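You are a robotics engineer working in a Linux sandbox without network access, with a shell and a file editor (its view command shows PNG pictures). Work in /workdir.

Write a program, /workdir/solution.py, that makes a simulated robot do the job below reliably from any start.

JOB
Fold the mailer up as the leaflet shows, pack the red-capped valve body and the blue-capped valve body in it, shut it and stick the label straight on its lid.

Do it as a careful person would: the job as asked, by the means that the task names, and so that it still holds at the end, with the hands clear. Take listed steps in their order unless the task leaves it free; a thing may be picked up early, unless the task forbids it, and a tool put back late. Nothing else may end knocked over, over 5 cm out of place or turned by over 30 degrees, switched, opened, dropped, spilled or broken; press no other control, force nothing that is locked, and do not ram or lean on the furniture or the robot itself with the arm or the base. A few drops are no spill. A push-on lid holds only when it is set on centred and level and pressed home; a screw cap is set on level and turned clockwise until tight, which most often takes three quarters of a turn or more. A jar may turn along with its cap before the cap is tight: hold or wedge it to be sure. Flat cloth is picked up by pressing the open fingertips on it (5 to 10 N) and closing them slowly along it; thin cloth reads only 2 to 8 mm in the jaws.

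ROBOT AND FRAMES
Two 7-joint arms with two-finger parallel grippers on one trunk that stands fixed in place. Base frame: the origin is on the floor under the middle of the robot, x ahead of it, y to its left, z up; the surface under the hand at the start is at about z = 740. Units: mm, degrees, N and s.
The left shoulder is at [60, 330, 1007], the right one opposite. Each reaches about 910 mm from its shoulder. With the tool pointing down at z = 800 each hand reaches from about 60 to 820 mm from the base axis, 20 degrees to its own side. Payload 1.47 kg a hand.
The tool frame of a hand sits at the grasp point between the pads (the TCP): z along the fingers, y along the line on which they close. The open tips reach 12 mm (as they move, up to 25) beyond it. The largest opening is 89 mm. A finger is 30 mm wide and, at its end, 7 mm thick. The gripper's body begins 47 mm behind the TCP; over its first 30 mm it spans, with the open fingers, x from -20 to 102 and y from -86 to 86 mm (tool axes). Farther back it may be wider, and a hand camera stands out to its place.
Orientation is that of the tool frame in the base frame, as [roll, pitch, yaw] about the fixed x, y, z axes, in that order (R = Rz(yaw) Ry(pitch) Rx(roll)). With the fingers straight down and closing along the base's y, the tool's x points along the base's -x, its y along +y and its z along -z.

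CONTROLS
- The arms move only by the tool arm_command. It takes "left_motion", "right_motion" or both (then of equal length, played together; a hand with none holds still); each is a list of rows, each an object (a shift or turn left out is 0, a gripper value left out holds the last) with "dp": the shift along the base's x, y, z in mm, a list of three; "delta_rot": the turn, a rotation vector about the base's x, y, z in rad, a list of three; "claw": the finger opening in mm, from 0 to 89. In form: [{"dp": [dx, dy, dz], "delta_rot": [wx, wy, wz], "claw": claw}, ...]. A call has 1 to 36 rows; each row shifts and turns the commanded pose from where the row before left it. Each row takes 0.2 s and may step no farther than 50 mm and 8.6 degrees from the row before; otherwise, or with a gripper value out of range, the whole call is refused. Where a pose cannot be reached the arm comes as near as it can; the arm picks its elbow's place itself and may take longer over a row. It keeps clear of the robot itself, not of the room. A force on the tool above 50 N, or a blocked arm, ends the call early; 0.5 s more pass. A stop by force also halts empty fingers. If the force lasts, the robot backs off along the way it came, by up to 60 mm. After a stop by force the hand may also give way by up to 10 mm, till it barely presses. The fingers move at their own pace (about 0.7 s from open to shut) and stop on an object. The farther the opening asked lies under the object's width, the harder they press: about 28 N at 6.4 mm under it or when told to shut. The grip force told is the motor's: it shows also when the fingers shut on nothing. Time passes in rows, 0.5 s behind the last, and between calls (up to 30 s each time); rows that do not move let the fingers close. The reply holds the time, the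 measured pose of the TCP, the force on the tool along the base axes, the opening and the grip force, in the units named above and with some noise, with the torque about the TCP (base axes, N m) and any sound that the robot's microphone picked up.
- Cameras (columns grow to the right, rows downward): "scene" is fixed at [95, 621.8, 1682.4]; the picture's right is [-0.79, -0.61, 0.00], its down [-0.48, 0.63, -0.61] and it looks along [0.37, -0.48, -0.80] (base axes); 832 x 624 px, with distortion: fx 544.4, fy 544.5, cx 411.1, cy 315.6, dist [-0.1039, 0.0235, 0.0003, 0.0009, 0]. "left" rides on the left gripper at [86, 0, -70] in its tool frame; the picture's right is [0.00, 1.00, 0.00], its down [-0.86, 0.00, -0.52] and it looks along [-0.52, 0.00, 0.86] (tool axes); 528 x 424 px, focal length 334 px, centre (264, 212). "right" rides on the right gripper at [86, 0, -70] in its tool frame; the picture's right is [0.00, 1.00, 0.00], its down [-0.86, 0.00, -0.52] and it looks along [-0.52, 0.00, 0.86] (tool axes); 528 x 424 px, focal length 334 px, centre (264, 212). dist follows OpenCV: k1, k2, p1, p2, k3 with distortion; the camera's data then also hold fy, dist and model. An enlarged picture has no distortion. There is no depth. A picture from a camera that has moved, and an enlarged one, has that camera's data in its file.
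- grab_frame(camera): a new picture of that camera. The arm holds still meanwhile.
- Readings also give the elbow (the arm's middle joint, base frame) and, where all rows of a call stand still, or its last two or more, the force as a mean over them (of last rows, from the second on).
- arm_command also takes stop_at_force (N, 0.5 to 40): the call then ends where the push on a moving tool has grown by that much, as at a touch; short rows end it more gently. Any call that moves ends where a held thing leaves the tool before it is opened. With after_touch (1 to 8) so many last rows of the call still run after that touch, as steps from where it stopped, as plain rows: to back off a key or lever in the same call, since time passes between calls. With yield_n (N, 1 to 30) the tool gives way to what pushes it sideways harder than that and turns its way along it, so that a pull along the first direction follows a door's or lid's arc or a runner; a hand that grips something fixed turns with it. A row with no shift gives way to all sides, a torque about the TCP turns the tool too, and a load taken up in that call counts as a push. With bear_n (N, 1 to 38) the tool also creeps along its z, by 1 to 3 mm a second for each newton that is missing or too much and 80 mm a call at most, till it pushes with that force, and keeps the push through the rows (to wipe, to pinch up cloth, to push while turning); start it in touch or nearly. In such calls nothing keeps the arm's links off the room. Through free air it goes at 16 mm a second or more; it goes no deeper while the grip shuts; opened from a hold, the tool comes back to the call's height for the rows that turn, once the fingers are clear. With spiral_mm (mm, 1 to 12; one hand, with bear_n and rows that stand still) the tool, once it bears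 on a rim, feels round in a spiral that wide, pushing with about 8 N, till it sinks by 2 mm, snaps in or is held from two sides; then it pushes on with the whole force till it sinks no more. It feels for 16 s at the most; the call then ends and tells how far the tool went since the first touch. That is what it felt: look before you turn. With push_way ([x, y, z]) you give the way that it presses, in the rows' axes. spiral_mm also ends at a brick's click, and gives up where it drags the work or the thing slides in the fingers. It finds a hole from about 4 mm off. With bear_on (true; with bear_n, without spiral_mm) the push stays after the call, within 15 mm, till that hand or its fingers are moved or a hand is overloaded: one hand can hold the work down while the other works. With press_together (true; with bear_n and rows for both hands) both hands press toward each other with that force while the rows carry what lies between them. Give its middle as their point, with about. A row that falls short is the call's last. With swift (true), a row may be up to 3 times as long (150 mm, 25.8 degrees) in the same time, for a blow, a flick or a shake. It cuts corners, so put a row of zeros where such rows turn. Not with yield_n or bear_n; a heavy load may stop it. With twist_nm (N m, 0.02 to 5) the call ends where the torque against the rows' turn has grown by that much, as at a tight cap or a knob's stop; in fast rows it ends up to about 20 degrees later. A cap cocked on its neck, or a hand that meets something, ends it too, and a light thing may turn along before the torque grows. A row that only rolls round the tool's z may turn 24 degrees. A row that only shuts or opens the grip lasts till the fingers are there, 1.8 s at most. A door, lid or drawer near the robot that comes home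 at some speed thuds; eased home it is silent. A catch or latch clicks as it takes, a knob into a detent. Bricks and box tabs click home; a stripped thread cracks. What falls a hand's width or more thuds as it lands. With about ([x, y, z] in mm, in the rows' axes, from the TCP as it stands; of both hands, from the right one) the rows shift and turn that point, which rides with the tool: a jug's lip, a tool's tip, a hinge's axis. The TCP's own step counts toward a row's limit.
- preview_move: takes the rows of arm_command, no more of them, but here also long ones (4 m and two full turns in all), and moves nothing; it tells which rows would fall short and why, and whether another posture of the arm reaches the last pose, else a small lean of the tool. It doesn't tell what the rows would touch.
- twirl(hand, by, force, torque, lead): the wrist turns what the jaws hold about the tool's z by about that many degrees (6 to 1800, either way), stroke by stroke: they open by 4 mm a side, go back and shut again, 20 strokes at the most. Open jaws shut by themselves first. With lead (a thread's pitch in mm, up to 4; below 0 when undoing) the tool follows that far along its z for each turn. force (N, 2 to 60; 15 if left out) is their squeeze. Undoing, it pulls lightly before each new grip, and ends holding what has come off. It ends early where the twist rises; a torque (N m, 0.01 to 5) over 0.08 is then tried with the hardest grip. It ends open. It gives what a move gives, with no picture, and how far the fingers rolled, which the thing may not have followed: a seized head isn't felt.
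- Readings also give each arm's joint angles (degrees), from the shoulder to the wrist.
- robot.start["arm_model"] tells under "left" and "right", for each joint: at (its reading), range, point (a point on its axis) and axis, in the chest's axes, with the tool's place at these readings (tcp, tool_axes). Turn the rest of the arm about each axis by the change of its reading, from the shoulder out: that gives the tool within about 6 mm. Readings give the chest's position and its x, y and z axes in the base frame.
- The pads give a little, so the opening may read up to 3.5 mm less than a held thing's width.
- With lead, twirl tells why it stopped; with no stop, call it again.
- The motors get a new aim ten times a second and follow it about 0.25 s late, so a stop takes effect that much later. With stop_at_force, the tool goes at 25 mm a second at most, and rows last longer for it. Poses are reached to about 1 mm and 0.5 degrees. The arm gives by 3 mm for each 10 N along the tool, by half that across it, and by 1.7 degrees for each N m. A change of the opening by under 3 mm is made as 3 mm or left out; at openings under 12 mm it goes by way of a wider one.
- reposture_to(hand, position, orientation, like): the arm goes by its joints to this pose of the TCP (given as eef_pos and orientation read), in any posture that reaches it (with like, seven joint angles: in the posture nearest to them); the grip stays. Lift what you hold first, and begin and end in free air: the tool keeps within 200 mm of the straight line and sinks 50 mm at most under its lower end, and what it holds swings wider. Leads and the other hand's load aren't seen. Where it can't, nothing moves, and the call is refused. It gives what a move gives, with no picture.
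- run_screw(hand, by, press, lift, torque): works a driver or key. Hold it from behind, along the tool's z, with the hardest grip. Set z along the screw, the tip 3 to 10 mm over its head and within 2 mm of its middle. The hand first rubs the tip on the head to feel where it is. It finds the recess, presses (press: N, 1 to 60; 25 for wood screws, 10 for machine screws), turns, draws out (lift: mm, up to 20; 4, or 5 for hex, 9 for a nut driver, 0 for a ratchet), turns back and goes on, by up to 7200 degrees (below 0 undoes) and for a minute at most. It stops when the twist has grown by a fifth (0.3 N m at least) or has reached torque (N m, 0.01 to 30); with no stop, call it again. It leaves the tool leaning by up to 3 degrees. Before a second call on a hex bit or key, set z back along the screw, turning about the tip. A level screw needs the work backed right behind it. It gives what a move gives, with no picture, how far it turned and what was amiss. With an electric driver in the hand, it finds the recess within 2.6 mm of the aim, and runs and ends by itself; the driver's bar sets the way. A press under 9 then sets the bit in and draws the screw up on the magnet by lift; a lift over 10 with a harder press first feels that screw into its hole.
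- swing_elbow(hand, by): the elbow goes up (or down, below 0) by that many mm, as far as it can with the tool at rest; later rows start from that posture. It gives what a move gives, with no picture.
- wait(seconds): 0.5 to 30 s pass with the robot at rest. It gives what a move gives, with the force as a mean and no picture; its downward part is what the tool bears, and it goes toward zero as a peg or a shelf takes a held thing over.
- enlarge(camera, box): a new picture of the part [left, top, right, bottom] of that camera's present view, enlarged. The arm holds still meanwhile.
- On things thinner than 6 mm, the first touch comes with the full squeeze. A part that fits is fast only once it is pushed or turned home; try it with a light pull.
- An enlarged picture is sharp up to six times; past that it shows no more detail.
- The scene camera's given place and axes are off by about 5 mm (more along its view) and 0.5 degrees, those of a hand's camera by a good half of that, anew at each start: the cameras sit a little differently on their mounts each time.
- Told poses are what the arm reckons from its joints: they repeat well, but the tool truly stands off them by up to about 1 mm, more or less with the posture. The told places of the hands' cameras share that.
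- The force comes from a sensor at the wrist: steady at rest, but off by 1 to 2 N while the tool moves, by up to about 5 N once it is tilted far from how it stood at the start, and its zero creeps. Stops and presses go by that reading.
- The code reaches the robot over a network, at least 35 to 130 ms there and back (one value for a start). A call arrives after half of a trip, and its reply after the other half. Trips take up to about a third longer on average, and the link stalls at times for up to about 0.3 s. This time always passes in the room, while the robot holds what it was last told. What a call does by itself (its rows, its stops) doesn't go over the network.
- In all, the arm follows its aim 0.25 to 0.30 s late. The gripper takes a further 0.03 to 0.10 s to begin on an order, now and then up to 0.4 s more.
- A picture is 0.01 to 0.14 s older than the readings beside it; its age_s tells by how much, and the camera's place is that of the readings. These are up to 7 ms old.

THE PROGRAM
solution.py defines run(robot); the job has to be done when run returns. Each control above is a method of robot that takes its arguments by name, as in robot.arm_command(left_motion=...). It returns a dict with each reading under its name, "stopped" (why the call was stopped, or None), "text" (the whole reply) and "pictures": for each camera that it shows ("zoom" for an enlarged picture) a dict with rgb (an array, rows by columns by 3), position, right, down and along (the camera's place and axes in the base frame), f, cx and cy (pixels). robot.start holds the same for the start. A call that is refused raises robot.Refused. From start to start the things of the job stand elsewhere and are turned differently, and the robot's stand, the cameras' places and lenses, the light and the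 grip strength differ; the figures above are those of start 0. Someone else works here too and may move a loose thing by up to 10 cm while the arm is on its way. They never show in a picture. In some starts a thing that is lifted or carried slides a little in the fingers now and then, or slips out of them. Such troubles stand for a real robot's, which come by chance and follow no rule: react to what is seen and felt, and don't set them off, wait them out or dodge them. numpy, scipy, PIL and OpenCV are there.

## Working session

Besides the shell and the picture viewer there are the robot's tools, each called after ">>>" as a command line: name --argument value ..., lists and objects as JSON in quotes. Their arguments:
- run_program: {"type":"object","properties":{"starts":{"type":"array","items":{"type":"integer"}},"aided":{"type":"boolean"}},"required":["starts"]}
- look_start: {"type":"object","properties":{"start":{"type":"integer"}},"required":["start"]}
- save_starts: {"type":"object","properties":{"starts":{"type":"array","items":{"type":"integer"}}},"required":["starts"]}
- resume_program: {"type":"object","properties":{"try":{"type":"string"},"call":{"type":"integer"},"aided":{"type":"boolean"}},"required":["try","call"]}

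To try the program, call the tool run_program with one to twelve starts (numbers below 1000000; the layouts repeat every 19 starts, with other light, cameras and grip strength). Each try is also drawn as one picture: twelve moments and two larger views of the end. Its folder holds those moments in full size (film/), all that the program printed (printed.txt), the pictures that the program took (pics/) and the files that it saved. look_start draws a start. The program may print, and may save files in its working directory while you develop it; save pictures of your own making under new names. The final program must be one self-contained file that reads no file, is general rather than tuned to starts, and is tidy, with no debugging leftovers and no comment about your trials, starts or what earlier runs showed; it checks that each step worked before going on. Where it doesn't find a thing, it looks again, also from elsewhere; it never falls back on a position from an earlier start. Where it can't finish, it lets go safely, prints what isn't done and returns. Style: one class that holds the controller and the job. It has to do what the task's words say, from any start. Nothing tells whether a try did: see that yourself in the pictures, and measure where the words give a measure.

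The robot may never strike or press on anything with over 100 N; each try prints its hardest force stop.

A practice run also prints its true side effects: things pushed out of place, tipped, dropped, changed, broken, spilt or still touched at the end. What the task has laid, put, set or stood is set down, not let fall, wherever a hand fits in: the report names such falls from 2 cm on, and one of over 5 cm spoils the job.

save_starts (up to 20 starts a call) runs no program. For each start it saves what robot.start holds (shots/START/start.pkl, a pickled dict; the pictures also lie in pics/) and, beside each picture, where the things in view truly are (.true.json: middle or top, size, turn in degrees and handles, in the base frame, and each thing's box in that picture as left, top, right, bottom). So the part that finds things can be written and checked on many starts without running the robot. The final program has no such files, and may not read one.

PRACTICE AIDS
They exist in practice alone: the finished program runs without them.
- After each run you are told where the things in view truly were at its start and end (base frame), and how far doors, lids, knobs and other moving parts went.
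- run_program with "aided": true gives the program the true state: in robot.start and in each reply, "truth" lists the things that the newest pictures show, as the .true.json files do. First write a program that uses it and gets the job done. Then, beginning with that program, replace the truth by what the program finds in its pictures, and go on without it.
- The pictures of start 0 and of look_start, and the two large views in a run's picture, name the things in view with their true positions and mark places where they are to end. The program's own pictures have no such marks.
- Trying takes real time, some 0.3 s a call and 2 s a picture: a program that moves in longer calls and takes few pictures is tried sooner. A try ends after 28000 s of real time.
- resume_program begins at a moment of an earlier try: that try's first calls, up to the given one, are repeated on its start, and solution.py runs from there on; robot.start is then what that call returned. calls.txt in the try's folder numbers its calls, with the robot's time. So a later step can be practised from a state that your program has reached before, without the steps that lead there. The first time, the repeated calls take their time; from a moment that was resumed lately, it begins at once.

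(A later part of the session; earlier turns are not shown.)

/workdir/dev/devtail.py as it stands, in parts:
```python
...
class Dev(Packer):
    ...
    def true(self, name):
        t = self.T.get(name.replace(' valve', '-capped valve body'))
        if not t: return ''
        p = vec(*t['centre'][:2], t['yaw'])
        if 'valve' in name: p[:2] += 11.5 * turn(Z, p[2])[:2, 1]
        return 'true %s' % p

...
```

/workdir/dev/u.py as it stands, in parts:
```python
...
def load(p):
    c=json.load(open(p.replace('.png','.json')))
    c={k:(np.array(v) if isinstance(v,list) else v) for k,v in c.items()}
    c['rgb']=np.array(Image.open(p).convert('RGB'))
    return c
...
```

```bash
cd /workdir; cat dev/fold.py dev/lid.py dev/label.py dev/devtail.py
```

```text
    # ---------------------------------------------------------------- folding the tray

    def press(self, hand, force):
        """Hold the card down under the fingertips."""
        p, r = self.aim[hand]
        home = unit(vec(60, -330 * SIDE[hand], p[2]) - p)
        way = unit(.3 * home + .6 * r[:, 2] - .4 * Z)
        self.move({hand: [STILL] * 7}, bear_n=force, push_way=way.tolist(), bear_on=True)

    def wall_grip(self, hand, angle=90, width=0, pitch=0):
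        """The waypoint of a hand on the front wall, with the floor pitched up about the back crease."""
        s, span = SIDE[hand], 93.2 + min(pitch / 20, 3)
        tilt = turn(X, 90 - angle - pitch)
        hinge = vec(60 * s, 46.6 - span * cos(pitch), 1.4 + span * sin(pitch))
        return self.tool(hinge + tilt @ (self.depth[hand] * Z), tilt @ vec(-s * sin(30), 0, -cos(30)), -s * X, width)

    def pitched(self, pitch):
        return self.wall_grip('left', np.interp(pitch, (0, 20, 90, 130), (88, 78, 25, 0)), 0, pitch)

    def front_wall(self):
        """Lift the front wall by its edge while the other hand holds the floor."""
        def pad(angle, radius, lean, width=44, off=1.5):
            point = -32, -46.6 - radius * cos(angle) - off * sin(angle), 1.4 + radius * sin(angle) - off * cos(angle)
            return self.tool(point, (0, sin(lean), -cos(lean)), X, width, 1)

        def edge(angle, radius=74, off=1.5):
            return pad(angle, radius, 4.5 + .6 * angle, 44, off)

        start = edge(0, 85, -6)
        hold = self.tool((-32, -2, 14), (0, -sin(17), -cos(17)), Y, OPEN)
        self.travel('left', [self.shifted(start, vec(0, 130, 160)), start, pad(35, 62, 46), pad(100, 62, 46)])
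        self.travel('right', [self.shifted(hold, vec(0, -90, 130)), hold])
        self.move({'left': self.shifted(start, 50 * Z), 'right': self.shifted(hold, 90 * Z)})
        self.move({'right': hold})
        self.press('right', 33)
        self.feel('right')
        for attempt in range(4):
            self.move({'left': [self.shifted(start, 25 * Z), start]}, step=20)
            self.move({'left': self.shifted(start, -9 * Z)}, step=2, stop_at_force=2)
            level = self.pose('left')[0][2]
            near = edge(0, 77)
            self.move({'left': (vec(*near[0][:2], level), near[1], None)}, step=3)
            self.move({'left': [STILL] * 7}, bear_n=12, push_way=self.axes[:, 1].tolist())
            self.feel('left', 'edge')
            for a, b in ((0, 10), (10, 21), (21, 32)):
                way = self.axes @ vec(0, cos((a + b) / 2), -sin((a + b) / 2))
                lag = self.aim['left'][0] - self.pose('left')[0]
                base = (lag @ way) * way + self.pose('left')[0] - edge(a)[0]
                self.move({'left': [self.shifted(edge(c), base) for c in np.linspace(a, b, 5)[1:]]},
                          bear_n=14, push_way=way.tolist())
                self.feel('left', b)
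                if self.force('left') @ way > -3:
                    break
            else:
                break
            self.move({'left': self.shifted(start, 40 * Z)}, step=20)
        else:
            raise Trouble('the front wall does not lift')
        self.wait(2)
        self.move({'left': [pad(27, 88, 28), pad(12, 92, 42)]}, step=10)
        floor = (level - start[0][2] + 6) * Z
        self.move({'left': [self.shifted(pad(0, r, 46, off=-5.5), floor) for r in (92, 62)]}, step=12)
        self.feel('left', 'scoop')
        sweep = [pad(a, 62, 46, np.interp(a, (28, 58), (44, 14))) for a in np.linspace(16, 104, 12)]
        self.move({'left': sweep}, step=14)
        self.wait(4)
        self.move({'left': sweep[-2:6:-1] + [self.shifted(sweep[7], -60 * sweep[7][1][:, 2])]}, step=20)
        self.move({h: self.lifted(h, 150) for h in HANDS})
        self.withdraw(*HANDS)
        self.truth('done')

    def pin(self):
        return self.tool((55, 250, 18), (-cos(58) * cos(8), -cos(58) * sin(8), -sin(58)), (-.14, .99, 0))

    def back_wall(self):
        """Pin the far end and turn the floor over about the back crease, so that the back wall stays up."""
        pin = self.pin()
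        self.take_wall('left', self.wall_grip, map(self.pitched, range(0, 131, 26)), 80, 72)
        arc = [self.pitched(p) for p in range(0, 131, 10)]
        self.travel('right', [self.shifted(pin, 70 * Z), pin])
        self.move({'right': pin})
        self.press('right', 28)
        self.feel('right', 'pin')
        for part in arc[:5], arc[5:10], arc[10:12], arc[12:]:
            if not self.move({'left': part}, step=16, carry=True):
                raise Trouble('lost')
            self.feel('left'); self.truth(); self.log(self.now['left_joint angles'])
        self.wait(4)
        self.feel('left'); self.feel('right')
        self.move({'left': arc[-2:7:-1]}, step=22)
        self.move({'right': [self.shifted(pin, self.axes @ vec(20, 0, 15)), self.shifted(pin, self.axes @ vec(130, 0, 130))]}, step=25)
        self.withdraw('right')
        self.move({'left': arc[7::-1] + [self.wall_grip('left')]}, step=22)
        self.feel('left'); self.shot('down')

    def take_wall(self, hand, grip, later=(), angle=90, width=44):
        """Pinch the upright front wall; the other hand then lets go of it."""
        self.depth[hand] = 44
        over = grip(hand, angle, width)
        away = self.shifted(over, -70 * over[1][:, 2] + 30 * Z)
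        self.travel(hand, [away, over, *later])
        self.move({hand: [over] + [grip(hand, angle, 20)] * 3}, step=25)
        self.move({hand: [grip(hand, angle)] * 3})
        self.feel(hand, 'pinch')
        if self.now[hand + '_width'] < 1.5:
            raise Trouble('no wall')
        self.depth[hand] += (self.pose(hand)[0] - self.aim[hand][0])[2] / sin(angle)

    def let_go(self, hand):
        p, r = self.aim[hand]
        self.move({hand: [(p - 4 * r[:, 2], None, 30)] * 3 + [(p - 70 * r[:, 2] + 30 * Z, None, None)]}, step=30)
        self.withdraw(hand)

    def hand_over(self, hand):
        self.take_wall(hand, self.wall_grip, [self.rolled(self.wall_grip(hand), -SIDE[hand], 42)])
        self.let_go(OTHER[hand])

    def rolled(self, waypoint, s, angle):
        """The waypoint carried along when the side s of the tray is raised by an angle."""
        pivot, r = self.place(-109 * s, 0, 0), turn(self.axes[:, 1], -s * angle)
        return pivot + r @ (waypoint[0] - pivot), r @ waypoint[1], waypoint[2]

    def sloped(self, s, u, v, z, width=0):
        return self.tool((u * s, v, z), (-s, 0, -1), Z, width)

    def ears(self, hand):
        s = SIDE[hand]

        def at(u, v, width, z=17):
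            return self.sloped(s, u, v, z, width)

        def fold(sign, start):
            push = [at(115.3 + 31 * cos(a), sign * (28 - 31 * sin(a)), 40) for a in (0, 25, 45, 62)]
            return [at(180, start, 40, 45), at(170, start, 40), at(146, start, 40), *push, at(172, sign * 2, 40, 22)]

        front, back = fold(-1, -40), fold(1, 52)
        both = [at(170, 1, 84, 22), at(138, 1, 84, 19), at(134, 1, 44, 19), at(105, 1, 42, 20), at(80, 1, 36, 22)]
        self.travel(hand, [self.shifted(front[0], 110 * Z), front[2], back[2], both[-1]])
        for part in front[:-1], front[-1:] + back[:-1], back[-1:] + both[:3], both[3:]:
            self.move({hand: part}, step=14)
            self.feel(hand); self.truth('ears', hand)
        self.wait(4)
        self.move({hand: [at(84, 1, 20, 22), at(150, 1, 20, 40), at(190, 1, 20, 130)]}, step=25)
        self.truth('ears done', hand); self.shot()

    def side(self, hand):
        s, holder = SIDE[hand], OTHER[hand]
        grip = self.wall_grip(holder)

        def curl(angle, radius, roll=0):
            corner = vec(-109, 0) + 217.2 * vec(cos(roll), sin(roll)) + radius * vec(cos(angle), sin(angle))
            return self.sloped(s, corner[0] + 10.6, -12, corner[1] - 9.2)

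        under = [curl(22, 190, 42), curl(24, 120, 42)]
        roll = [curl(*c) for c in ((50, 116), (65, 114), (80, 112), (95, 110), (108, 104), (118, 94), (125, 82))]
        self.travel(hand, [self.shifted(under[0], self.axes @ vec(60 * s, 0, 0)), under[1], roll[2], roll[-1]])
        self.move({holder: [self.rolled(grip, s, a) for a in range(7, 43, 7)]}, step=20, swing=4)
        self.move({hand: under}, step=25)
        self.feel(holder); self.shot('under')
        self.move({hand: [curl(a, 118, r) for a, r in ((42, 42), (44, 35), (46, 28), (48, 21), (50, 14), (50, 7), (50, 0))],
                   holder: [self.rolled(grip, s, r) for r in range(42, -1, -7)]}, step=16, swing=4)
        self.move({hand: roll[1:]}, step=16)
        self.feel(hand); self.feel(holder); self.shot('curl')
        self.wait(2)
        self.move({hand: roll[-2:1:-1] + [self.sloped(s, 190, -12, 130), self.sloped(s, 215, -12, 200)]}, step=25)
        self.truth('sprung', OTHER[hand])
        self.tuck_side(hand)

    def straddle(self, s, u, z, lean, width):
        """The waypoint that puts the outer pad's end at u, z, with the inner pad over the tray."""
        along = turn(X, 16) @ vec(-s * sin(lean), 0, -cos(lean))
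        return self.tool((u * s, 4, z), along, turn(X, 16) @ Y, width, s)

    def tuck_side(self, hand):
        s = SIDE[hand]
        over = [self.straddle(s, *p, 80) for p in ((250, 175, 12), (250, 112, 12), (210, 105, 14), (162, 84, 18), (143, 64, 24))]
        down = [self.straddle(s, *p) for p in ((127, 63, 23, 72), (112, 62, 22, 64), (111, 52, 13, 60), (111, 42, 5, 55))]
        shut = [self.straddle(s, *p) for p in ((111, 32, 3, 42), (110.5, 30, 2, 28), (110, 31, 0, 16), (109.6, 33, 0, 6))]
        self.travel(hand, [over[0], over[2], over[-1], shut[-1]])
        for part in over[1:], down:
            self.move({hand: part}, step=12, swing=4)
            self.feel(hand); self.truth('over', hand)
        self.heard = ''
        self.move({hand: [w for w in shut for _ in range(3)]}, step=8)
        for attempt in range(4):
            self.feel(hand, 'click' in self.heard); self.truth('squeeze', hand)
            apart = self.straddle(s, 121, 32, 0, 34)
            self.move({hand: [apart] * 3 + [self.straddle(s, 121, 100, 0, 34)]}, step=25)
            self.truth('rolled', hand)
            if 'click' not in self.heard:
                self.move({hand: [self.straddle(s, 102, z, 0, 0) for z in (100, 100, 100, 88)]})
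                self.move({hand: [STILL] * 8}, bear_n=15, push_way=[0, 0, -1])
                self.feel(hand, 'click' in self.heard)
            self.move({hand: self.lifted(hand, 130)})
            self.truth('seated', hand)
            if 'click' in self.heard:
                return
            self.move({hand: [self.straddle(s, 127, z, 0, 50) for z in (100, 100, 25, 25)] + [self.straddle(s, 109.6, 25, 0, 8)] * 4}, step=20)
        raise Trouble('the tab does not go into its slot')

    # ---------------------------------------------------------------- the lid

    def pack(self, name, u):
        def plan():
            t = self.T[name]
            across = turn(Z, t['yaw'])[:, 1]
            cap = vec(*t['centre'][:2], TABLE + 32 + reach(30)) + 11.5 * across
            return [((cap, frame(-Z, k * across), 64), self.tool((u, 4 - 11.5 * k, 35.2), -Z, -Y, 30)) for k in (1, -1)]
        k = max((0, 1), key=lambda k: self.posture('left', [plan()[k][0]])[0])
        self.travel('left', [self.shifted(plan()[k][0], 110 * Z), plan()[k][0]])
        self.truth('valve', 'left')
        take, put = plan()[k]
        self.move({'left': [self.shifted(take, 60 * Z), take]}, step=25)
        self.move({'left': (None, None, 0)})
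        self.feel('left', 'valve')
        put = put[0], put[1], None
        self.move({'left': self.lifted('left', 190)}, step=30, carry=True)
        self.travel('left', [self.shifted(put, 120 * Z), put])
        self.move({'left': self.shifted(put, 8 * Z)}, step=25, carry=True)
        self.move({'left': self.shifted(put, -5 * Z)}, step=2, stop_at_force=2, carry=True)
        self.feel('left', 'put')
        self.move({'left': [(None, None, 44)] * 2 + [self.lifted('left', 190)]}, step=30)

    def corner_grip(self, hand, angle=90, width=0):
        """The waypoint of a hand on the front wall that leans out of the lid's way."""
        s = SIDE[hand]
        return self.tool((48 * s, -46.6, 10.4 + self.depth[hand]), (-s * sin(42), 0, -cos(42)), s * X, width)

    def tuck(self, lean=62):
        """Crease the tuck flap and push the back wall home with it."""
        def grip(lean, fold, width=0):
            crease = vec(-48, 46.6 + 162.9 * cos(lean), 1.4 + 162.9 * sin(lean) + min(fold / 8, 4))
            along = vec(0, cos(lean + fold), sin(lean + fold))
            return self.tool(crease + 23 * along, -along * cos(50) + sin(50) * X, -X, width)

        arc = [grip(lean, a) for a in range(0, 101, 10)]
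        over = grip(lean, 0, 84)
        self.travel('left', [self.shifted(over, -70 * over[1][:, 2]), over, *arc[2::2]])
        self.move({'left': [over] * 2 + [grip(lean, 0, 25)] * 3 + [arc[0]] * 3}, step=25)
        self.feel('left', 'pinch')
        self.move({'left': arc[1:]}, step=14, swing=5, carry=True)
        self.feel('left'); self.truth('tuck')
        self.wait(4)
        self.move({'left': [grip(lean, 80), grip(lean + 8, 60), grip(85, 55), grip(97, 52)]}, step=14, carry=True)
        self.feel('left'); self.feel('right'); self.truth('latched')
        back = grip(90, 55, 30)
        self.move({'left': [grip(90, 55)] + [back] * 3 + [self.shifted(back, -70 * back[1][:, 2])]}, step=22)
        self.truth('sprung')

    def wing(self, hand):
        s = SIDE[hand]

        def at(u, v, width, yaw, z=121):
            along = vec(-s * cos(yaw) * cos(12), -sin(yaw) * cos(12), -sin(12))
            return self.tool((u * s, v, z), along, Z, width, -s)

        reach_in = [at(215, 155, 60, 25, 130), at(140, 150, 60, 25, 108)]
        push = [at(142, 45, 60, 25), at(140, 21, 60, 25), at(125, 6, 58, 25), at(108, -1, 56, 25), at(90, -1, 54, 18), at(56, 2, 50, 0)]
        self.travel(hand, [self.shifted(reach_in[0], 60 * Z), reach_in[1], push[2], push[-1]])
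        for part in reach_in + push[:1], push[1:3], push[3:]:
            self.move({hand: part}, step=14)
            self.feel(hand); self.truth('wing')
        self.move({hand: [at(56, 48 - w, w, 0) for w in (40, 30, 22, 22)]})
        self.wait(4)
        self.feel(hand); self.truth('squeezed')
        self.move({hand: [at(56, -5, 60, 0)] + [at(56, -27, OPEN, 0)] * 2 + [at(190, -27, OPEN, 0), at(200, -27, OPEN, 0, 200)]}, step=20)
        self.withdraw(hand)
        self.truth('wing done')

    def shut(self, hand):
        s = SIDE[hand]

        def contacts(angle, fold, back, front):
            lid, tuck = (vec(0, -sin(a), cos(a)) for a in (angle, angle + fold))
            corner = vec(0, 46.6, 76.2) + 88.1 * lid
            return corner - back * lid - 1.4 * np.cross(X, lid), corner + front * tuck - 1.4 * np.cross(X, tuck)

        def spans(angle, fold, back=30, front=42):
            a, b = contacts(angle, fold, back, front)
            return self.tool((a + b) / 2, np.cross(X, b - a), -s * X, np.linalg.norm(b - a))

        def rear(angle, back, width, lean=0):
            return self.tool(contacts(angle, 0, back, 0)[0], (0, sin(lean), -cos(lean)), -s * X, width, s)

        start = self.tool((0, 62, 200), -Z, -s * X, 50, s)
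        self.travel(hand, [self.shifted(start, 40 * Z), start, spans(50, 117), rear(90, 24, 62)])
        self.truth('over', hand)
        self.move({hand: [start, self.tool((0, 57, 172), -Z, -s * X, 48, s)]}, step=9)
        self.feel(hand); self.truth()
        self.move({hand: [self.tool((0, 52, 156), -Z, -s * X, 42, s), spans(2, 115, 14, 30)]}, step=9, swing=5)
        for part in (((8, 115, 14, 30), (14, 115, 14, 30), (20, 115, 14, 30)), ((26, 115, 15, 32), (32, 116, 17, 35), (38, 116, 20, 38)), ((42, 116, 20, 38), (46, 116, 20, 38), (50, 114, 20, 38), (54, 111, 20, 38), (57, 108, 20, 38))):
            self.feel(hand, 'lid'); self.truth()
            self.move({hand: [spans(*p) for p in part]}, step=9, swing=7)
        self.feel(hand, 'in'); self.truth()
        for part in ((59, 20, 54, 30), (64, 22, 62, 15), (70, 24, 62)), ((76, 24, 62), (82, 24, 62), (88, 24, 62)):
            self.move({hand: [rear(*p) for p in part]}, step=7, swing=6)
            self.feel(hand, 'lid'); self.truth()
        self.move({hand: [(None, None, None)] * 8}, bear_n=10)
        self.feel(hand, 'home'); self.truth()
        self.wait(4)
        self.move({hand: self.lifted(hand, 150)}, step=10)
        self.shot('shut')

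    # ---------------------------------------------------------------- the label

    def label(self, psi=60, tilt=12):
        t = self.T['label']; c = vec(*t['centre']); a = turn(Z, t['yaw'])
        along = vec(-sin(psi) * cos(tilt), cos(psi) * cos(tilt), -sin(tilt))

        def grip(centre, axes, width=None, back=0):
            r = axes @ frame(along, np.cross(along, Z))
            return centre + axes @ vec(28, -28, 0) - (reach(0) + back) * r[:, 2], r, width

        def state(tag):
            self.truth(tag, 'right'); t = self.T['label']
            self.log(self.local(vec(*t['centre'])), t['yaw'], t['tilt'], t['foot_top_z']); self.feel('left'); self.feel('right')

        self.travel('right', [grip(c, a, 26, 50), grip(c, a)])
        self.move({'right': [grip(c, a, 26)] * 2 + [grip(c, a, 0)] * 3}, step=15)
        self.move({'right': grip(c + 15 * Z, a)}, step=4, carry=True)
        self.move({'right': grip(c + 60 * Z, a)}, step=12, carry=True)
        goal = self.place(14, 1, 92)
        self.move({'right': [grip(goal + 45 * Z, self.axes), grip(goal + 15 * Z, self.axes)]}, step=25, carry=True)
        self.move({'right': grip(goal, self.axes)}, step=3, carry=True)
        state('laid')
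        pin = self.tool((-4, 6, 96), -Z, -X)
        self.travel('left', [self.shifted(pin, 80 * Z), pin])
        self.move({'left': pin})
        self.move({'left': [STILL] * 12}, bear_n=8, push_way=[0, 0, -1], bear_on=True)
        state('pinned')
        self.move({'right': [grip(goal + 4 * Z, self.axes, 12)] * 3 + [grip(goal + 4 * Z, self.axes, 12, 48)]}, step=4)
        state('out')
        self.move({'right': self.lifted('right', 200)})
        self.withdraw('right')
        for u in (22, 52, -16):
            top = self.tool((u, 2, 86), -Z, -X)
            self.move({'left': [self.lifted('left', 125), self.shifted(top, 15 * Z), top]}, step=20)
            self.move({'left': [STILL] * 7}, bear_n=8)
            self.feel('left')
        self.withdraw('left')
        self.shot(); self.log(self.T['label'], self.local(vec(*self.T['label']['centre'])))


import time
np.set_printoptions(precision=1, suppress=True, linewidth=170)


def MODEL(robot):
    return robot.start.get('arm_model') or ARM


class Dev(Packer):
    T = {}
    quiet = False

    def log(self, *a):
        print(' '.join(' '.join(map(str, ('%.0f' % self.now['t'], *a))).split()).replace('[ ', '['))

    def note(self):
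        t = [l for l in self.now['text'].split('\n') if l and not l.startswith(('left_', 'right_', 'chest', 't:', 'left joints', 'right joints'))]
        t = [l[:130] for l in t if 'as was asked' not in l and not l.startswith(('Done', 'Motion done', 'stops so far'))]
        if t: self.log('|'.join(t))
        if any('passed its limit' in l or 'blocked' in l for l in t): raise Trouble('force')

    def truth(self, tag='', cam='scene', box=None):
        r = self.robot.enlarge(camera=cam, box=box) if box else self.robot.grab_frame(camera=cam)
        seen = {t['name']: t for t in r.get('truth') or []}
        self.T.update(seen)
        m = seen.get('mailer')
        self.log(tag, m and '%d,%d,%d/%d/%d' % (*m['centre'], m['yaw'], m['tilt']), ' '.join('%s=%.0f' % (''.join(w[0] for w in n.split()[1:]), t['now']) for n, t in sorted(seen.items()) if 'now' in t and abs(t['now']) > .6 and not (abs(t['now'] - 89.5) < 1 and ('ear' in n or 'outer' in n)) and not (self.quiet and ('inner' in n or 'top' in n))))

    def shot(self, tag='', size=170, at=(0, 0, 60)):
        c = self.robot.start['pictures'].get('scene') or SCENE
        d = self.place(*at) - np.array(c['position']); z = d @ c['along']
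        x, y = c['cx'] + c['f'] * (d @ c['right']) / z, c['cy'] + c['f'] * (d @ c['down']) / z
        self.truth(tag, box=[int(x - size * .67), int(y - size * .5), int(x + size * .67), int(y + size * .5)])

    views = []

    def keep(self, hand, view):
        self.views.append({k: np.copy(view[k]) for k in ('rgb', 'error', 'position', 'f', 'centre', 'axes')} | {'hand': hand, 'bench': self.bench[hand], 'at': dict(self.at), 'T': dict(self.T), 't': self.now['t']})

    def true(self, name):
        t = self.T.get(name.replace(' valve', '-capped valve body'))
        if not t: return ''
        p = vec(*t['centre'][:2], t['yaw'])
        if 'valve' in name: p[:2] += 11.5 * turn(Z, p[2])[:2, 1]
        return 'true %s' % p

    def __init__(self, robot):
        self.T = {t['name']: t for t in robot.start.get('truth') or []}
        grab = robot.grab_frame
        def grab_frame(camera):
            r = grab(camera=camera); self.T.update({t['name']: t for t in r.get('truth') or []}); return r
        class Proxy:
            def __getattr__(_, k): return grab_frame if k == 'grab_frame' else getattr(robot, k)
        super().__init__(Proxy())

    def dump(self):
        import pickle
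        pickle.dump(self.views, open('views.pkl', 'wb'))

    def true_frame(self):
        m = self.T['mailer']
        self.lay(vec(*m['centre'][:2], m['yaw']))
        walls = [self.T[n] for n in ('mailer front wall', 'mailer back wall') if n in self.T]

    def feel(self, hand, tag=''):
        p, r = self.pose(hand)
        self.log(tag, hand[0], self.local(p + r[:, 2] * reach(self.now[hand + '_width'])), 'F', self.axes.T @ self.force(hand), 'w', self.now[hand + '_width'])
```

```bash
cd /workdir; cat dev/mont.py dev/pp dev/p dev/mk dev/e6.py dev/e5.py dev/e4.py dev/rec.py dev/mock.py dev/geo.py; ls shots/0 shots/0/pics; ls runs | tail -20
```

```text
import sys
from PIL import Image
def mont(fs,out,cols=3,w=None,gain=1):
    ims=[Image.open(f).convert('RGB') for f in fs]
    w=w or ims[0].width; h=int(w*ims[0].height/ims[0].width)
    rows=(len(ims)+cols-1)//cols
    W=Image.new('RGB',(w*cols,h*rows))
    for j,im in enumerate(ims): W.paste(im.resize((w,h),Image.LANCZOS).point(lambda v:min(255,int(255*(v/255)**(1/gain)))),((j%cols)*w,(j//cols)*h))
    W.save(out)
if __name__=='__main__':
    mont(sys.argv[4:],'/tmp/m.png',int(sys.argv[1]),int(sys.argv[2]),float(sys.argv[3]))
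#!/bin/bash
# printed.txt of the newest run, all starts; $1 = grep -v pattern
cd /workdir/runs; n=$(ls | tail -1 | cut -d_ -f1); for d in $(ls -d ${n}_* | sort -V); do echo "== $d"; grep -Ev "${1:-zzzz}" $d/printed.txt | cut -c1-${2:-150}; done
#!/bin/bash
# head of the newest printed.txt (the part that the reply cuts off)
f=$(ls -d /workdir/runs/* | tail -1)/printed.txt; head -c -1900 $f | cut -c1-${1:-130}
#!/bin/bash
cd /workdir/dev; cat "$@" > ../solution.py; python3 -m py_compile ../solution.py


def run(robot):
  b = Dev(robot); b.quiet = True; b.note = lambda: b.now['stopped'] and b.log(b.now['stopped'])
  def st():
      b.truth = Dev.truth.__get__(b); l = b.log; b.log = lambda *a: None; b.truth('', 'right'); b.log = l; b.true_frame(); return b.at['mailer']
  b.true_frame(); b.withdraw('left'); sign = 1
  for force, step, width, lean, cam in ((12, 12, OPEN, 0, Y), (12, 3, OPEN, 0, Y), (3, 8, OPEN, 0, Y), (25, 8, OPEN, 0, Y), (8, 8, 0, 0, Y), (8, 8, 60, 25, Y), (8, 8, 60, 25, X), (8, 8, 60, -25, X), (8, 8, OPEN, 0, X)):
    hold = b.tool((0, 84, 10), vec(0, sin(lean), -cos(lean)) * (1, -1, 1), cam, width, 0 if cam is Y or not lean else np.sign(lean))
    b.travel('right', [b.shifted(hold, 130 * Z), hold], height=100)
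    p0 = st()
    b.move({'right': hold}); b.move({'right': [STILL] * 8}, bear_n=force)
    h0 = b.pose('right')[0]
    b.move({'right': b.shifted((*b.aim['right'], None), -40 * sign * Y)}, step=step, bear_n=force)
    f = b.force('right'); h1 = b.pose('right')[0]
    b.move({'right': b.lifted('right', 150)}); sign = -sign
    b.log(force, step, width, lean, cam, 'hand', h1 - h0, 'card', st() - p0, 'F', f)


def run(robot):
  b = Dev(robot); b.quiet = True
  try:
    b.survey(); b.lay_out()
  except (Trouble, robot.Refused) as e: print('TROUBLE', e)
  finally: b.dump()


EYE, SIGHT = vec(86, 0, -70), vec(-sin(31.1), 0, cos(31.1))


def eye(target, distance, azimuth, lean):
    out = turn(Z, azimuth) @ X
    r = frame(out * sin(lean) - Z * cos(lean), out)
    return target - r @ (EYE + distance * SIGHT), r, OPEN


def run(robot):
    import pickle
    b = Dev(robot); b.quiet = True; b.log = lambda *a: a[0] != 'travel' and print(*a)
    views = []
    for t in robot.start['truth']: b.T[t['name']] = t
    def look(h, *a):
        b.travel(h, [eye(*a)])
        r = robot.grab_frame(camera=h)
        b.T.update({t['name']: t for t in r['truth']})
        views.append(dict(r['pictures'][h], hand=h))
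    for h in HANDS:
        k = -SIDE[h]
        look(h, vec(480, 330 * k, TABLE), 540, 90 * k, 25)
    b.true_frame()
    c = b.place(0, 50, 0)
    for h in HANDS:
        k = -SIDE[h]
        look(h, c, 400, 90 * k, 10); look(h, c, 300, 0, 31); look(h, c, 400, -90 * k, 35)
        look(h, vec(480, 330 * k, TABLE), 520, -30 * k, 45)
    pickle.dump((views, b.T), open('views.pkl', 'wb'))
    print(b.now['t'])
"""records the waypoints of each phase in the mailer's frame"""
import pickle,sys
src=''.join(open('/workdir/dev/'+f).read() for f in('head.py','arms.py','fold.py','lid.py','label.py','const.py'))
def MODEL(r): return ARM
exec(src)
np.set_printoptions(precision=0,suppress=True,linewidth=190)
S=pickle.load(open('/workdir/shots/0/start.pkl','rb'))
class Rb: start=S
class Rec(Packer):
    def __init__(s):
        s.model=ARM; s.origin=vec(0,0,TABLE); s.axes=np.eye(3); s.now=dict(S,left_width=3,right_width=3); s.W=[]; s.TR=[]; s.w={'left':0,'right':0}
        s.aim={h:(vec(0,0,2000),np.eye(3)) for h in HANDS}; s.depth=dict.fromkeys(HANDS,44.)
    def log(s,*a):pass
    feel=truth=shot=wait=log
    def withdraw(s,*h):pass
    def pose(s,h): return s.aim[h]
    def force(s,h): return vec(0,-9,0)
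    def move(s,paths,*a,**k):
        s.heard='click'
        for h,p in paths.items():
            for w in (p if isinstance(p,list) else [p]):
                s.aim[h]=tuple(a if b is None else b for a,b in zip(s.aim[h],w))
                if w[2] is not None: s.w[h]=w[2]
                s.W.append((h,*s.aim[h],s.w[h]))
        return True
    def travel(s,h,poses,height=320):
        poses=list(poses); s.TR.append((h,poses)); s.move({h:poses[0]})
def lab(b,psi=60,tilt=12):
    along=vec(-sin(psi)*cos(tilt),cos(psi)*cos(tilt),-sin(tilt)); r=frame(along,np.cross(along,Z))
    g=lambda back,z=0:(b.place(14+28,1-28,94+z)-(reach(0)+back)*r[:,2],r,12)
    b.travel('right',[g(0,45),g(0),g(48)]); b.move({'right':[g(0),g(48)]})
    b.travel('left',[b.tool((-4,6,176),-Z,-X),b.tool((-4,6,96),-Z,-X)])
PH={'front':lambda b:b.front_wall(),'back':lambda b:b.back_wall(),
 'earR':lambda b:(b.take_wall('left',b.wall_grip),b.ears('right')),
 'sideL':lambda b:(b.take_wall('right',b.wall_grip),b.ears('left'),b.side('left')),
 'sideR':lambda b:(b.take_wall('left',b.wall_grip),b.side('right')),
 'tuck':lambda b:(b.take_wall('right',b.corner_grip),b.tuck()),
 'wingL':lambda b:(b.take_wall('right',b.corner_grip),b.wing('left')),
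 'wingR':lambda b:(b.take_wall('left',b.corner_grip),b.wing('right')),
 'shut':lambda b:b.shut('right'),'label':lab}
def record(n):
    b=Rec(); PH[n](b); return b
def reachmap(n,xs,ys,yaws):
    b=record(n); out=np.zeros((len(yaws),len(xs),len(ys),2))
    for i,a in enumerate(yaws):
      for j,x in enumerate(xs):
        for k,y in enumerate(ys):
            R=turn(Z,a); sc=[]; path={}; gap=999
            for h,poses in b.TR:
                s_,p=b.posture(h,[(R@w[0]+vec(x,y,0),R@w[1]) for w in poses]); sc.append(s_); path[h]=p
                if len(path)==2:
                    o=path[OTHER[h]]; gap=min(gap,min(b.gap({h:q,OTHER[h]:o[1]}) for q in p[1:]))
            out[i,j,k]=min(sc),gap
    return out
if __name__=='__main__':
    for n in sys.argv[1:]:
        np.save(f'/tmp/reach_{n}.npy',reachmap(n,range(360,601,40),range(-160,161,80),range(-120,-59,15)))
"""kinematic stand-in to catch slips in the code before a real try"""
import sys,pickle,json,glob,numpy as np,runpy
from scipy.spatial.transform import Rotation as Rot
class Refused(Exception): pass
class M:
    Refused=Refused
    def __init__(s,n):
        s.start=pickle.load(open(f'/workdir/shots/{n}/start.pkl','rb')); s.r=dict(s.start); s.T={}
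        for f in glob.glob(f'/workdir/shots/{n}/pics/*.true.json'):
            for t in json.load(open(f))['things']: s.T[t['name']]=t
        s.r['text']=''; s.r['truth']=list(s.T.values())
    def rep(s,dt): s.r=dict(s.r); s.r['t']+=dt; return s.r
    def arm_command(s,**k):
        s.r=dict(s.r)
        for h in('left','right'):
            rows=k.get(h+'_motion',[]); assert len(rows)<=36
            if rows: s.r[h+'_wrist_force']=(-k['bear_n']*np.array(k.get('push_way',[0,0,-1]))).tolist() if 'bear_n' in k else [0,0,0]
            for row in rows:
                n=len(rows)
                assert np.linalg.norm(row['dp'])<=50 and np.linalg.norm(row['delta_rot'])<=np.radians(8.6),row
                s.r[h+'_eef_pos']=(np.array(s.r[h+'_eef_pos'])+row['dp']).tolist()
                s.r[h+'_orientation']=(Rot.from_rotvec(row['delta_rot'])*Rot.from_euler('xyz',s.r[h+'_orientation'],degrees=True)).as_euler('xyz',degrees=True).tolist()
                if 'claw' in row: assert 0<=row['claw']<=89; s.r[h+'_width']=max(row['claw'],2.9)
        json.dumps(k)
        s.r["stopped"]="as was asked" if "stop_at_force" in k else None
        return s.rep(.5+.2*n)
    def reposture_to(s,hand,position,orientation,like=None):
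        s.r=dict(s.r); s.r[hand+'_eef_pos']=position; s.r[hand+'_orientation']=orientation
        if like: s.r[hand+'_joint angles']=like
        return s.rep(3)
    def wait(s,seconds): return s.rep(seconds)
    def grab_frame(s,camera): return s.r
    def enlarge(s,camera,box): r=dict(s.r); r['pictures']={'zoom':s.start['pictures'][camera]}; return r
if __name__=='__main__':
    g=runpy.run_path('/workdir/solution.py')
    for n in sys.argv[1:] or [0]: g['run'](M(int(n)))
"""offline clearance check: hand points against the blank's panels (mailer frame)"""
import sys; sys.path.insert(0,'/workdir/dev')
from core import *
np.set_printoptions(precision=0,suppress=True,linewidth=170)
def hexa(c,step=4):
    c=np.array(c,float).reshape(2,2,2,3)
    n=[max(2,int(np.linalg.norm(np.diff(c,axis=a),axis=-1).max()/step)+1) for a in range(3)]
    g=np.stack(np.meshgrid(*[np.linspace(0,1,k) for k in n],indexing='ij'),-1).reshape(-1,3)
    g=g[((g==0)|(g==1)).any(1)]
    return sum(c[i,j,k]*((g[:,0] if i else 1-g[:,0])*(g[:,1] if j else 1-g[:,1])*(g[:,2] if k else 1-g[:,2]))[:,None] for i in(0,1) for j in(0,1) for k in(0,1))
def box(x,y,z): return hexa([[a,b,c] for a in x for b in y for c in z])
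def bar(x,p,q,t):
    p,q=np.array(p,float),np.array(q,float); d=unit(q-p); n=np.array([-d[1],d[0]])*t
    return hexa([[a,*(e+s*n)] for a in x for e in(p,q) for s in(-1,1)])
def hand(w):
    h=w/2; t=reach(w); P={}
    ky,kz=np.interp(w,(0,45,89),(50,71,85)),np.interp(w,(0,45,89),(-39,-52,-68))
    for s,n in((1,'+'),(-1,'-')):
        m=vec(1,s,1)
        P['pad'+n]=box((-15,15),(h,h+6.5),(t-40,t))*m
        P['fing'+n]=np.vstack([box((-8,8),(h+6,h+12.5),(t-44,t-9)),box((-14,14),(h+5,h+17),(t-53,t-41))])*m
        P['knuck'+n]=np.vstack([bar((-7,7),(h+17,t-54),(ky-3,kz-4),5),bar((-7,7),(ky-4,kz-2),(40,-85),4),bar((-14,14),(h+11,t-47),(20,-72),6)])*m
    P['body']=hexa([[x,y,z] for z,xs in((-48,(-20,30)),(-153,(-37,37))) for x in xs for y in(-51,51)])
    P['blk']=box((-55,-33),(-22,22),(-120,-83))
    P['cam']=np.vstack([hexa([[x,y,z] for y in(-13,13) for x,z in((76,-81),(98,-68),(89,-100),(110,-88))]),hexa([[x,y,z] for y in(-5,5) for x,z in((37,-129),(37,-120),(86,-97),(82,-90))])])
    a=np.radians(np.arange(0,360,8)); P['wrist']=np.array([[38*np.cos(k),38*np.sin(k),z] for k in a for z in range(-290,-150,5)])
    return P
def panels(A):
    """A: dict of angles; returns name -> (R,t,polygon in flat coordinates)"""
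    out={}
    def add(n,par,poly,pt,ax):
        R,t=out[par][:2]; r=turn(ax,A.get(n,A.get(n[1:],0) if n[0] in 'LR' else 0)); pt=vec(*pt,1.4)
        out[n]=(R@r,t+R@(pt-r@pt),np.array(poly,float))
    rect=lambda a,b,c,d:[(a,c),(b,c),(b,d),(a,d)]
    r=turn(X,-A.get('pitch',0))@turn(Y,-A.get('roll',0)); pt=vec(*A.get('pivot',(0,46.6)),1.4)
    out['floor']=(r,pt-r@pt,np.array(rect(-108,108,-46.6,46.6)))
    add('fw','floor',rect(-104.7,104.7,-120.7,-46.6),(0,-46.6),-X); add('bw','floor',rect(-104.7,104.7,46.6,121.4),(0,46.6),X)
    add('lid','bw',rect(-96.5,96.5,121.4,209.5),(0,121.4),X)
    add('tuck','lid',[(-91.5,209.5),(91.5,209.5),(91.5,254),(85,270),(68,277),(-68,277),(-85,270),(-91.5,254)],(0,209.5),X)
    for s,n in((1,'R'),(-1,'L')):
        f=lambda p,k=1:[(s*a,k*b) for a,b in p]
        ear=[(104.7,49.7),(146.2,49.7),(146.2,103.7),(121,118.7),(104.7,118.7)]
        add(n+'fe','fw',f(ear,-1),(s*104.7,0),-s*Y); add(n+'be','bw',f(ear),(s*104.7,0),-s*Y)
        add(n+'wing','lid',f([(96.5,122.7),(162,160),(162,175),(145,190),(122,199),(96.5,201.7)]),(s*96.5,0),-s*Y)
        add(n+'ow','floor',f(rect(108.2,183.5,-47.5,47.5)),(s*108.2,0),-s*Y); add(n+'top',n+'ow',f(rect(183.5,190,-45,45)),(s*183.5,0),-s*Y)
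        add(n+'iw',n+'top',f([(190,-43.5),(262,-40.5),(265,-10),(265,10),(262,40.5),(190,43.5)]),(s*190,0),-s*Y)
    return out
def dist(P,panel):
    R,t,poly=panel; q=(P-t)@R; e=np.roll(poly,-1,0)-poly; n=np.c_[e[:,1],-e[:,0]]/np.linalg.norm(e,axis=1)[:,None]
    if ((poly.mean(0)-poly[0])@n[0])>0: n=-n
    d=((q[:,None,:2]-poly)*n).sum(-1).max(1)
    return np.hypot(np.maximum(d,0),np.maximum(abs(q[:,2]-1.4)-1.4,0))
class G(Packer):
    def __init__(s): s.origin,s.axes=vec(0,0,0),np.eye(3)
g=G()
def pts(w): return {k:v@w[1].T+w[0] for k,v in hand(w[2] or 0).items()}
def clear(w,A,tag='',lim=7,other=None):
    H=pts(w); o=[]
    for n,p in panels(A).items():
        ds={k:dist(v,p).min() for k,v in H.items()}
        b=[f'{k}:{d:.0f}' for k,d in sorted(ds.items(),key=lambda x:x[1]) if d<lim]
        if b: o.append(n+'('+' '.join(b[:3])+')')
    z={k:v[:,2].min() for k,v in H.items()}; k=min(z,key=z.get)
    if z[k]<lim: o.append(f'table({k}:{z[k]:.0f})')
    if other is not None:
        from scipy.spatial import cKDTree
        T=cKDTree(np.vstack(list(pts(other).values()))); d={k:T.query(v[::3])[0].min() for k,v in H.items()}; k=min(d,key=d.get)
        o.append(f'hands({k}:{d[k]:.0f})')
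    print(tag,' '.join(o))
shots/0:
pics
start.pkl

shots/0/pics:
000_left.json
000_left.png
000_left.true.json
000_right.json
000_right.png
000_right.true.json
000_scene.json
000_scene.png
000_scene.true.json
050_start0
051_start0
052_start0
053_start0
054_start0
055_start0
056_start0
057_start0
058_start0
059_start0
060_start0
061_start0
061_start1
061_start2
061_start3
062_start10
062_start12
062_start13
062_start16
063_start18
```

View /workdir/start0/pics/000_scene.png

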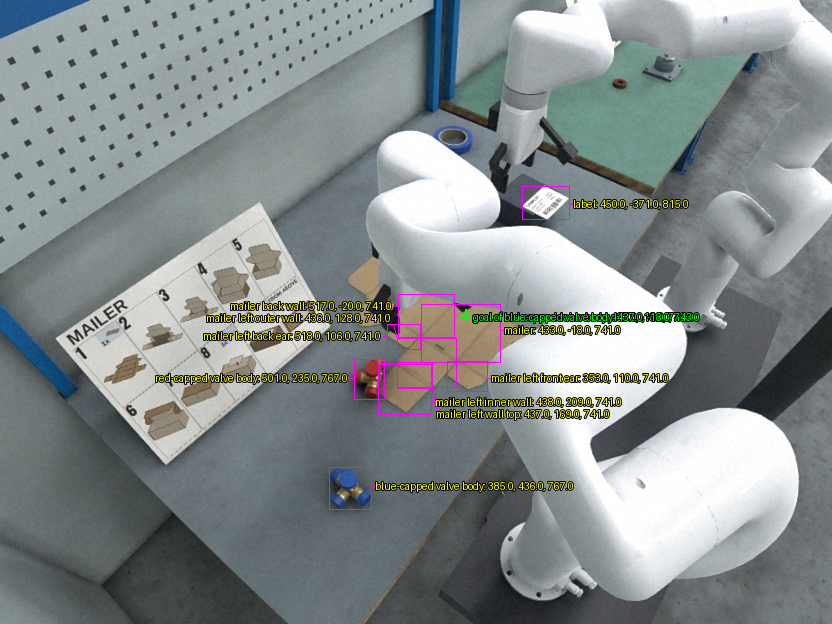

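View /tmp/leaf.png

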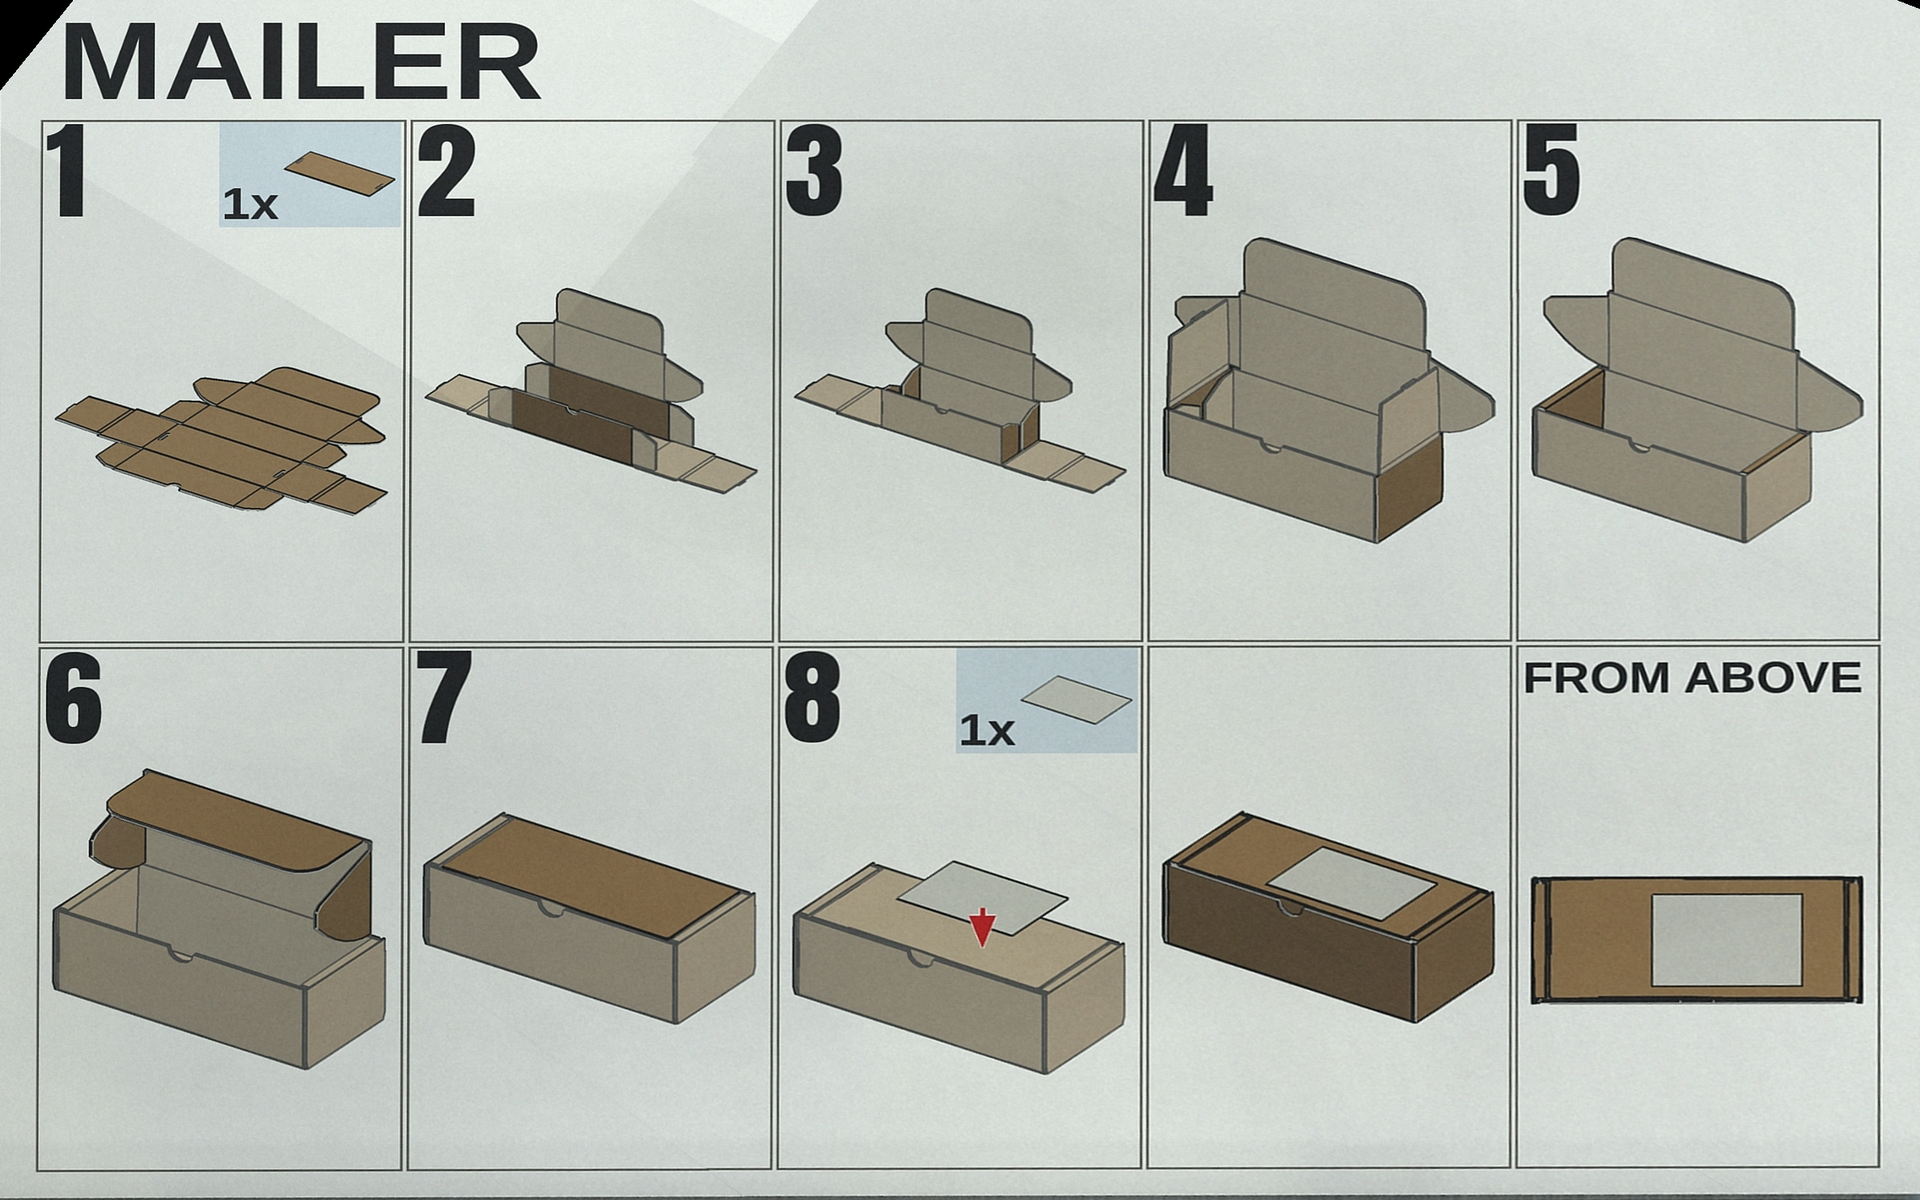

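```bash
cd /workdir; python3 - <<'E'
import json,glob
for n in (0,5,16):
  d=json.load(open(f'shots/{n}/pics/000_scene.true.json'))
  print(d.keys())
  for t in d['things']:
    if 'goal' in t['name'] or t['name'] in('label','mailer') or 'valve' in t['name']: print(t)
E
tail -5 runs/060_start0/printed.txt | cut -c1-600; ls runs/060_start0
```

```text
dict_keys(['time_s', 'things'])
{'name': 'mailer', 'centre': [433.0, -18.0, 741.0], 'size': [216.0, 93.0, 3.0], 'yaw': -91.0, 'tilt': 0, 'foot_top_z': [740.0, 743.0], 'box': [421, 304, 500, 362]}
{'name': 'red-capped valve body', 'centre': [501.0, 235.0, 767.0], 'size': [78.0, 54.0, 54.0], 'yaw': 120.0, 'tilt': 0, 'foot_top_z': [740.0, 794.0], 'box': [354, 359, 384, 399]}
{'name': 'blue-capped valve body', 'centre': [385.0, 436.0, 767.0], 'size': [78.0, 54.0, 54.0], 'yaw': 178.0, 'tilt': 0, 'foot_top_z': [740.0, 794.0], 'box': [329, 467, 371, 509]}
{'name': 'label', 'centre': [450.0, -371.0, 815.0], 'size': [100.0, 70.0, 0.0], 'yaw': -93.0, 'tilt': 0, 'foot_top_z': [815.0, 816.0], 'box': [522, 186, 569, 219]}
dict_keys(['time_s', 'things'])
{'name': 'mailer', 'centre': [356.0, 68.0, 741.0], 'size': [216.0, 93.0, 3.0], 'yaw': -89.0, 'tilt': 0, 'foot_top_z': [740.0, 743.0], 'box': [352, 329, 472, 390]}
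{'name': 'red-capped valve body', 'centre': [571.0, 237.0, 767.0], 'size': [78.0, 54.0, 54.0], 'yaw': -21.0, 'tilt': 0, 'foot_top_z': [740.0, 794.0], 'box': [322, 216, 354, 251]}
{'name': 'blue-capped valve body', 'centre': [387.0, 412.0, 767.0], 'size': [78.0, 54.0, 54.0], 'yaw': 19.0, 'tilt': 0, 'foot_top_z': [740.0, 794.0], 'box': [213, 302, 249, 344]}
{'name': 'label', 'centre': [602.0, -321.0, 815.0], 'size': [100.0, 70.0, 0.0], 'yaw': -58.0, 'tilt': 0, 'foot_top_z': [815.0, 816.0]}
dict_keys(['time_s', 'things'])
{'name': 'mailer', 'centre': [519.0, 94.0, 741.0], 'size': [216.0, 93.0, 3.0], 'yaw': 173.0, 'tilt': 0, 'foot_top_z': [740.0, 743.0], 'box': [431, 219, 479, 308]}
{'name': 'red-capped valve body', 'centre': [316.0, 402.0, 767.0], 'size': [78.0, 54.0, 54.0], 'yaw': -33.0, 'tilt': 0, 'foot_top_z': [740.0, 794.0], 'box': [322, 358, 351, 388]}
{'name': 'blue-capped valve body', 'centre': [519.0, 336.0, 767.0], 'size': [78.0, 54.0, 54.0], 'yaw': -143.0, 'tilt': 0, 'foot_top_z': [740.0, 794.0], 'box': [341, 262, 373, 292]}
{'name': 'label', 'centre': [340.0, -405.0, 815.0], 'size': [100.0, 70.0, 0.0], 'yaw': -113.0, 'tilt': 0, 'foot_top_z': [815.0, 816.0], 'box': [667, 269, 712, 308]}
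475 l [21.6 1. 76.5] F [-2.7 -2.8 8.1] w 0.0
478 l [51.7 2.1 76.6] F [-1.1 -0.9 6.6] w 0.0
482 l [-16.3 1.2 76.3] F [-1.2 -1.9 7.3] w 0.0
486 429,-18,741/-92/0 llw=92 l=92 rlw=92
486 {'name': 'label', 'centre': [431.0, -37.0, 817.0], 'size': [100.0, 70.0, 0.0], 'yaw': -90.0, 'tilt': 2, 'foot_top_z': [815.0, 819.0]} [20. 1.3 77. ]
calls.txt
film
film.png
pics
printed.txt
solution.py
```

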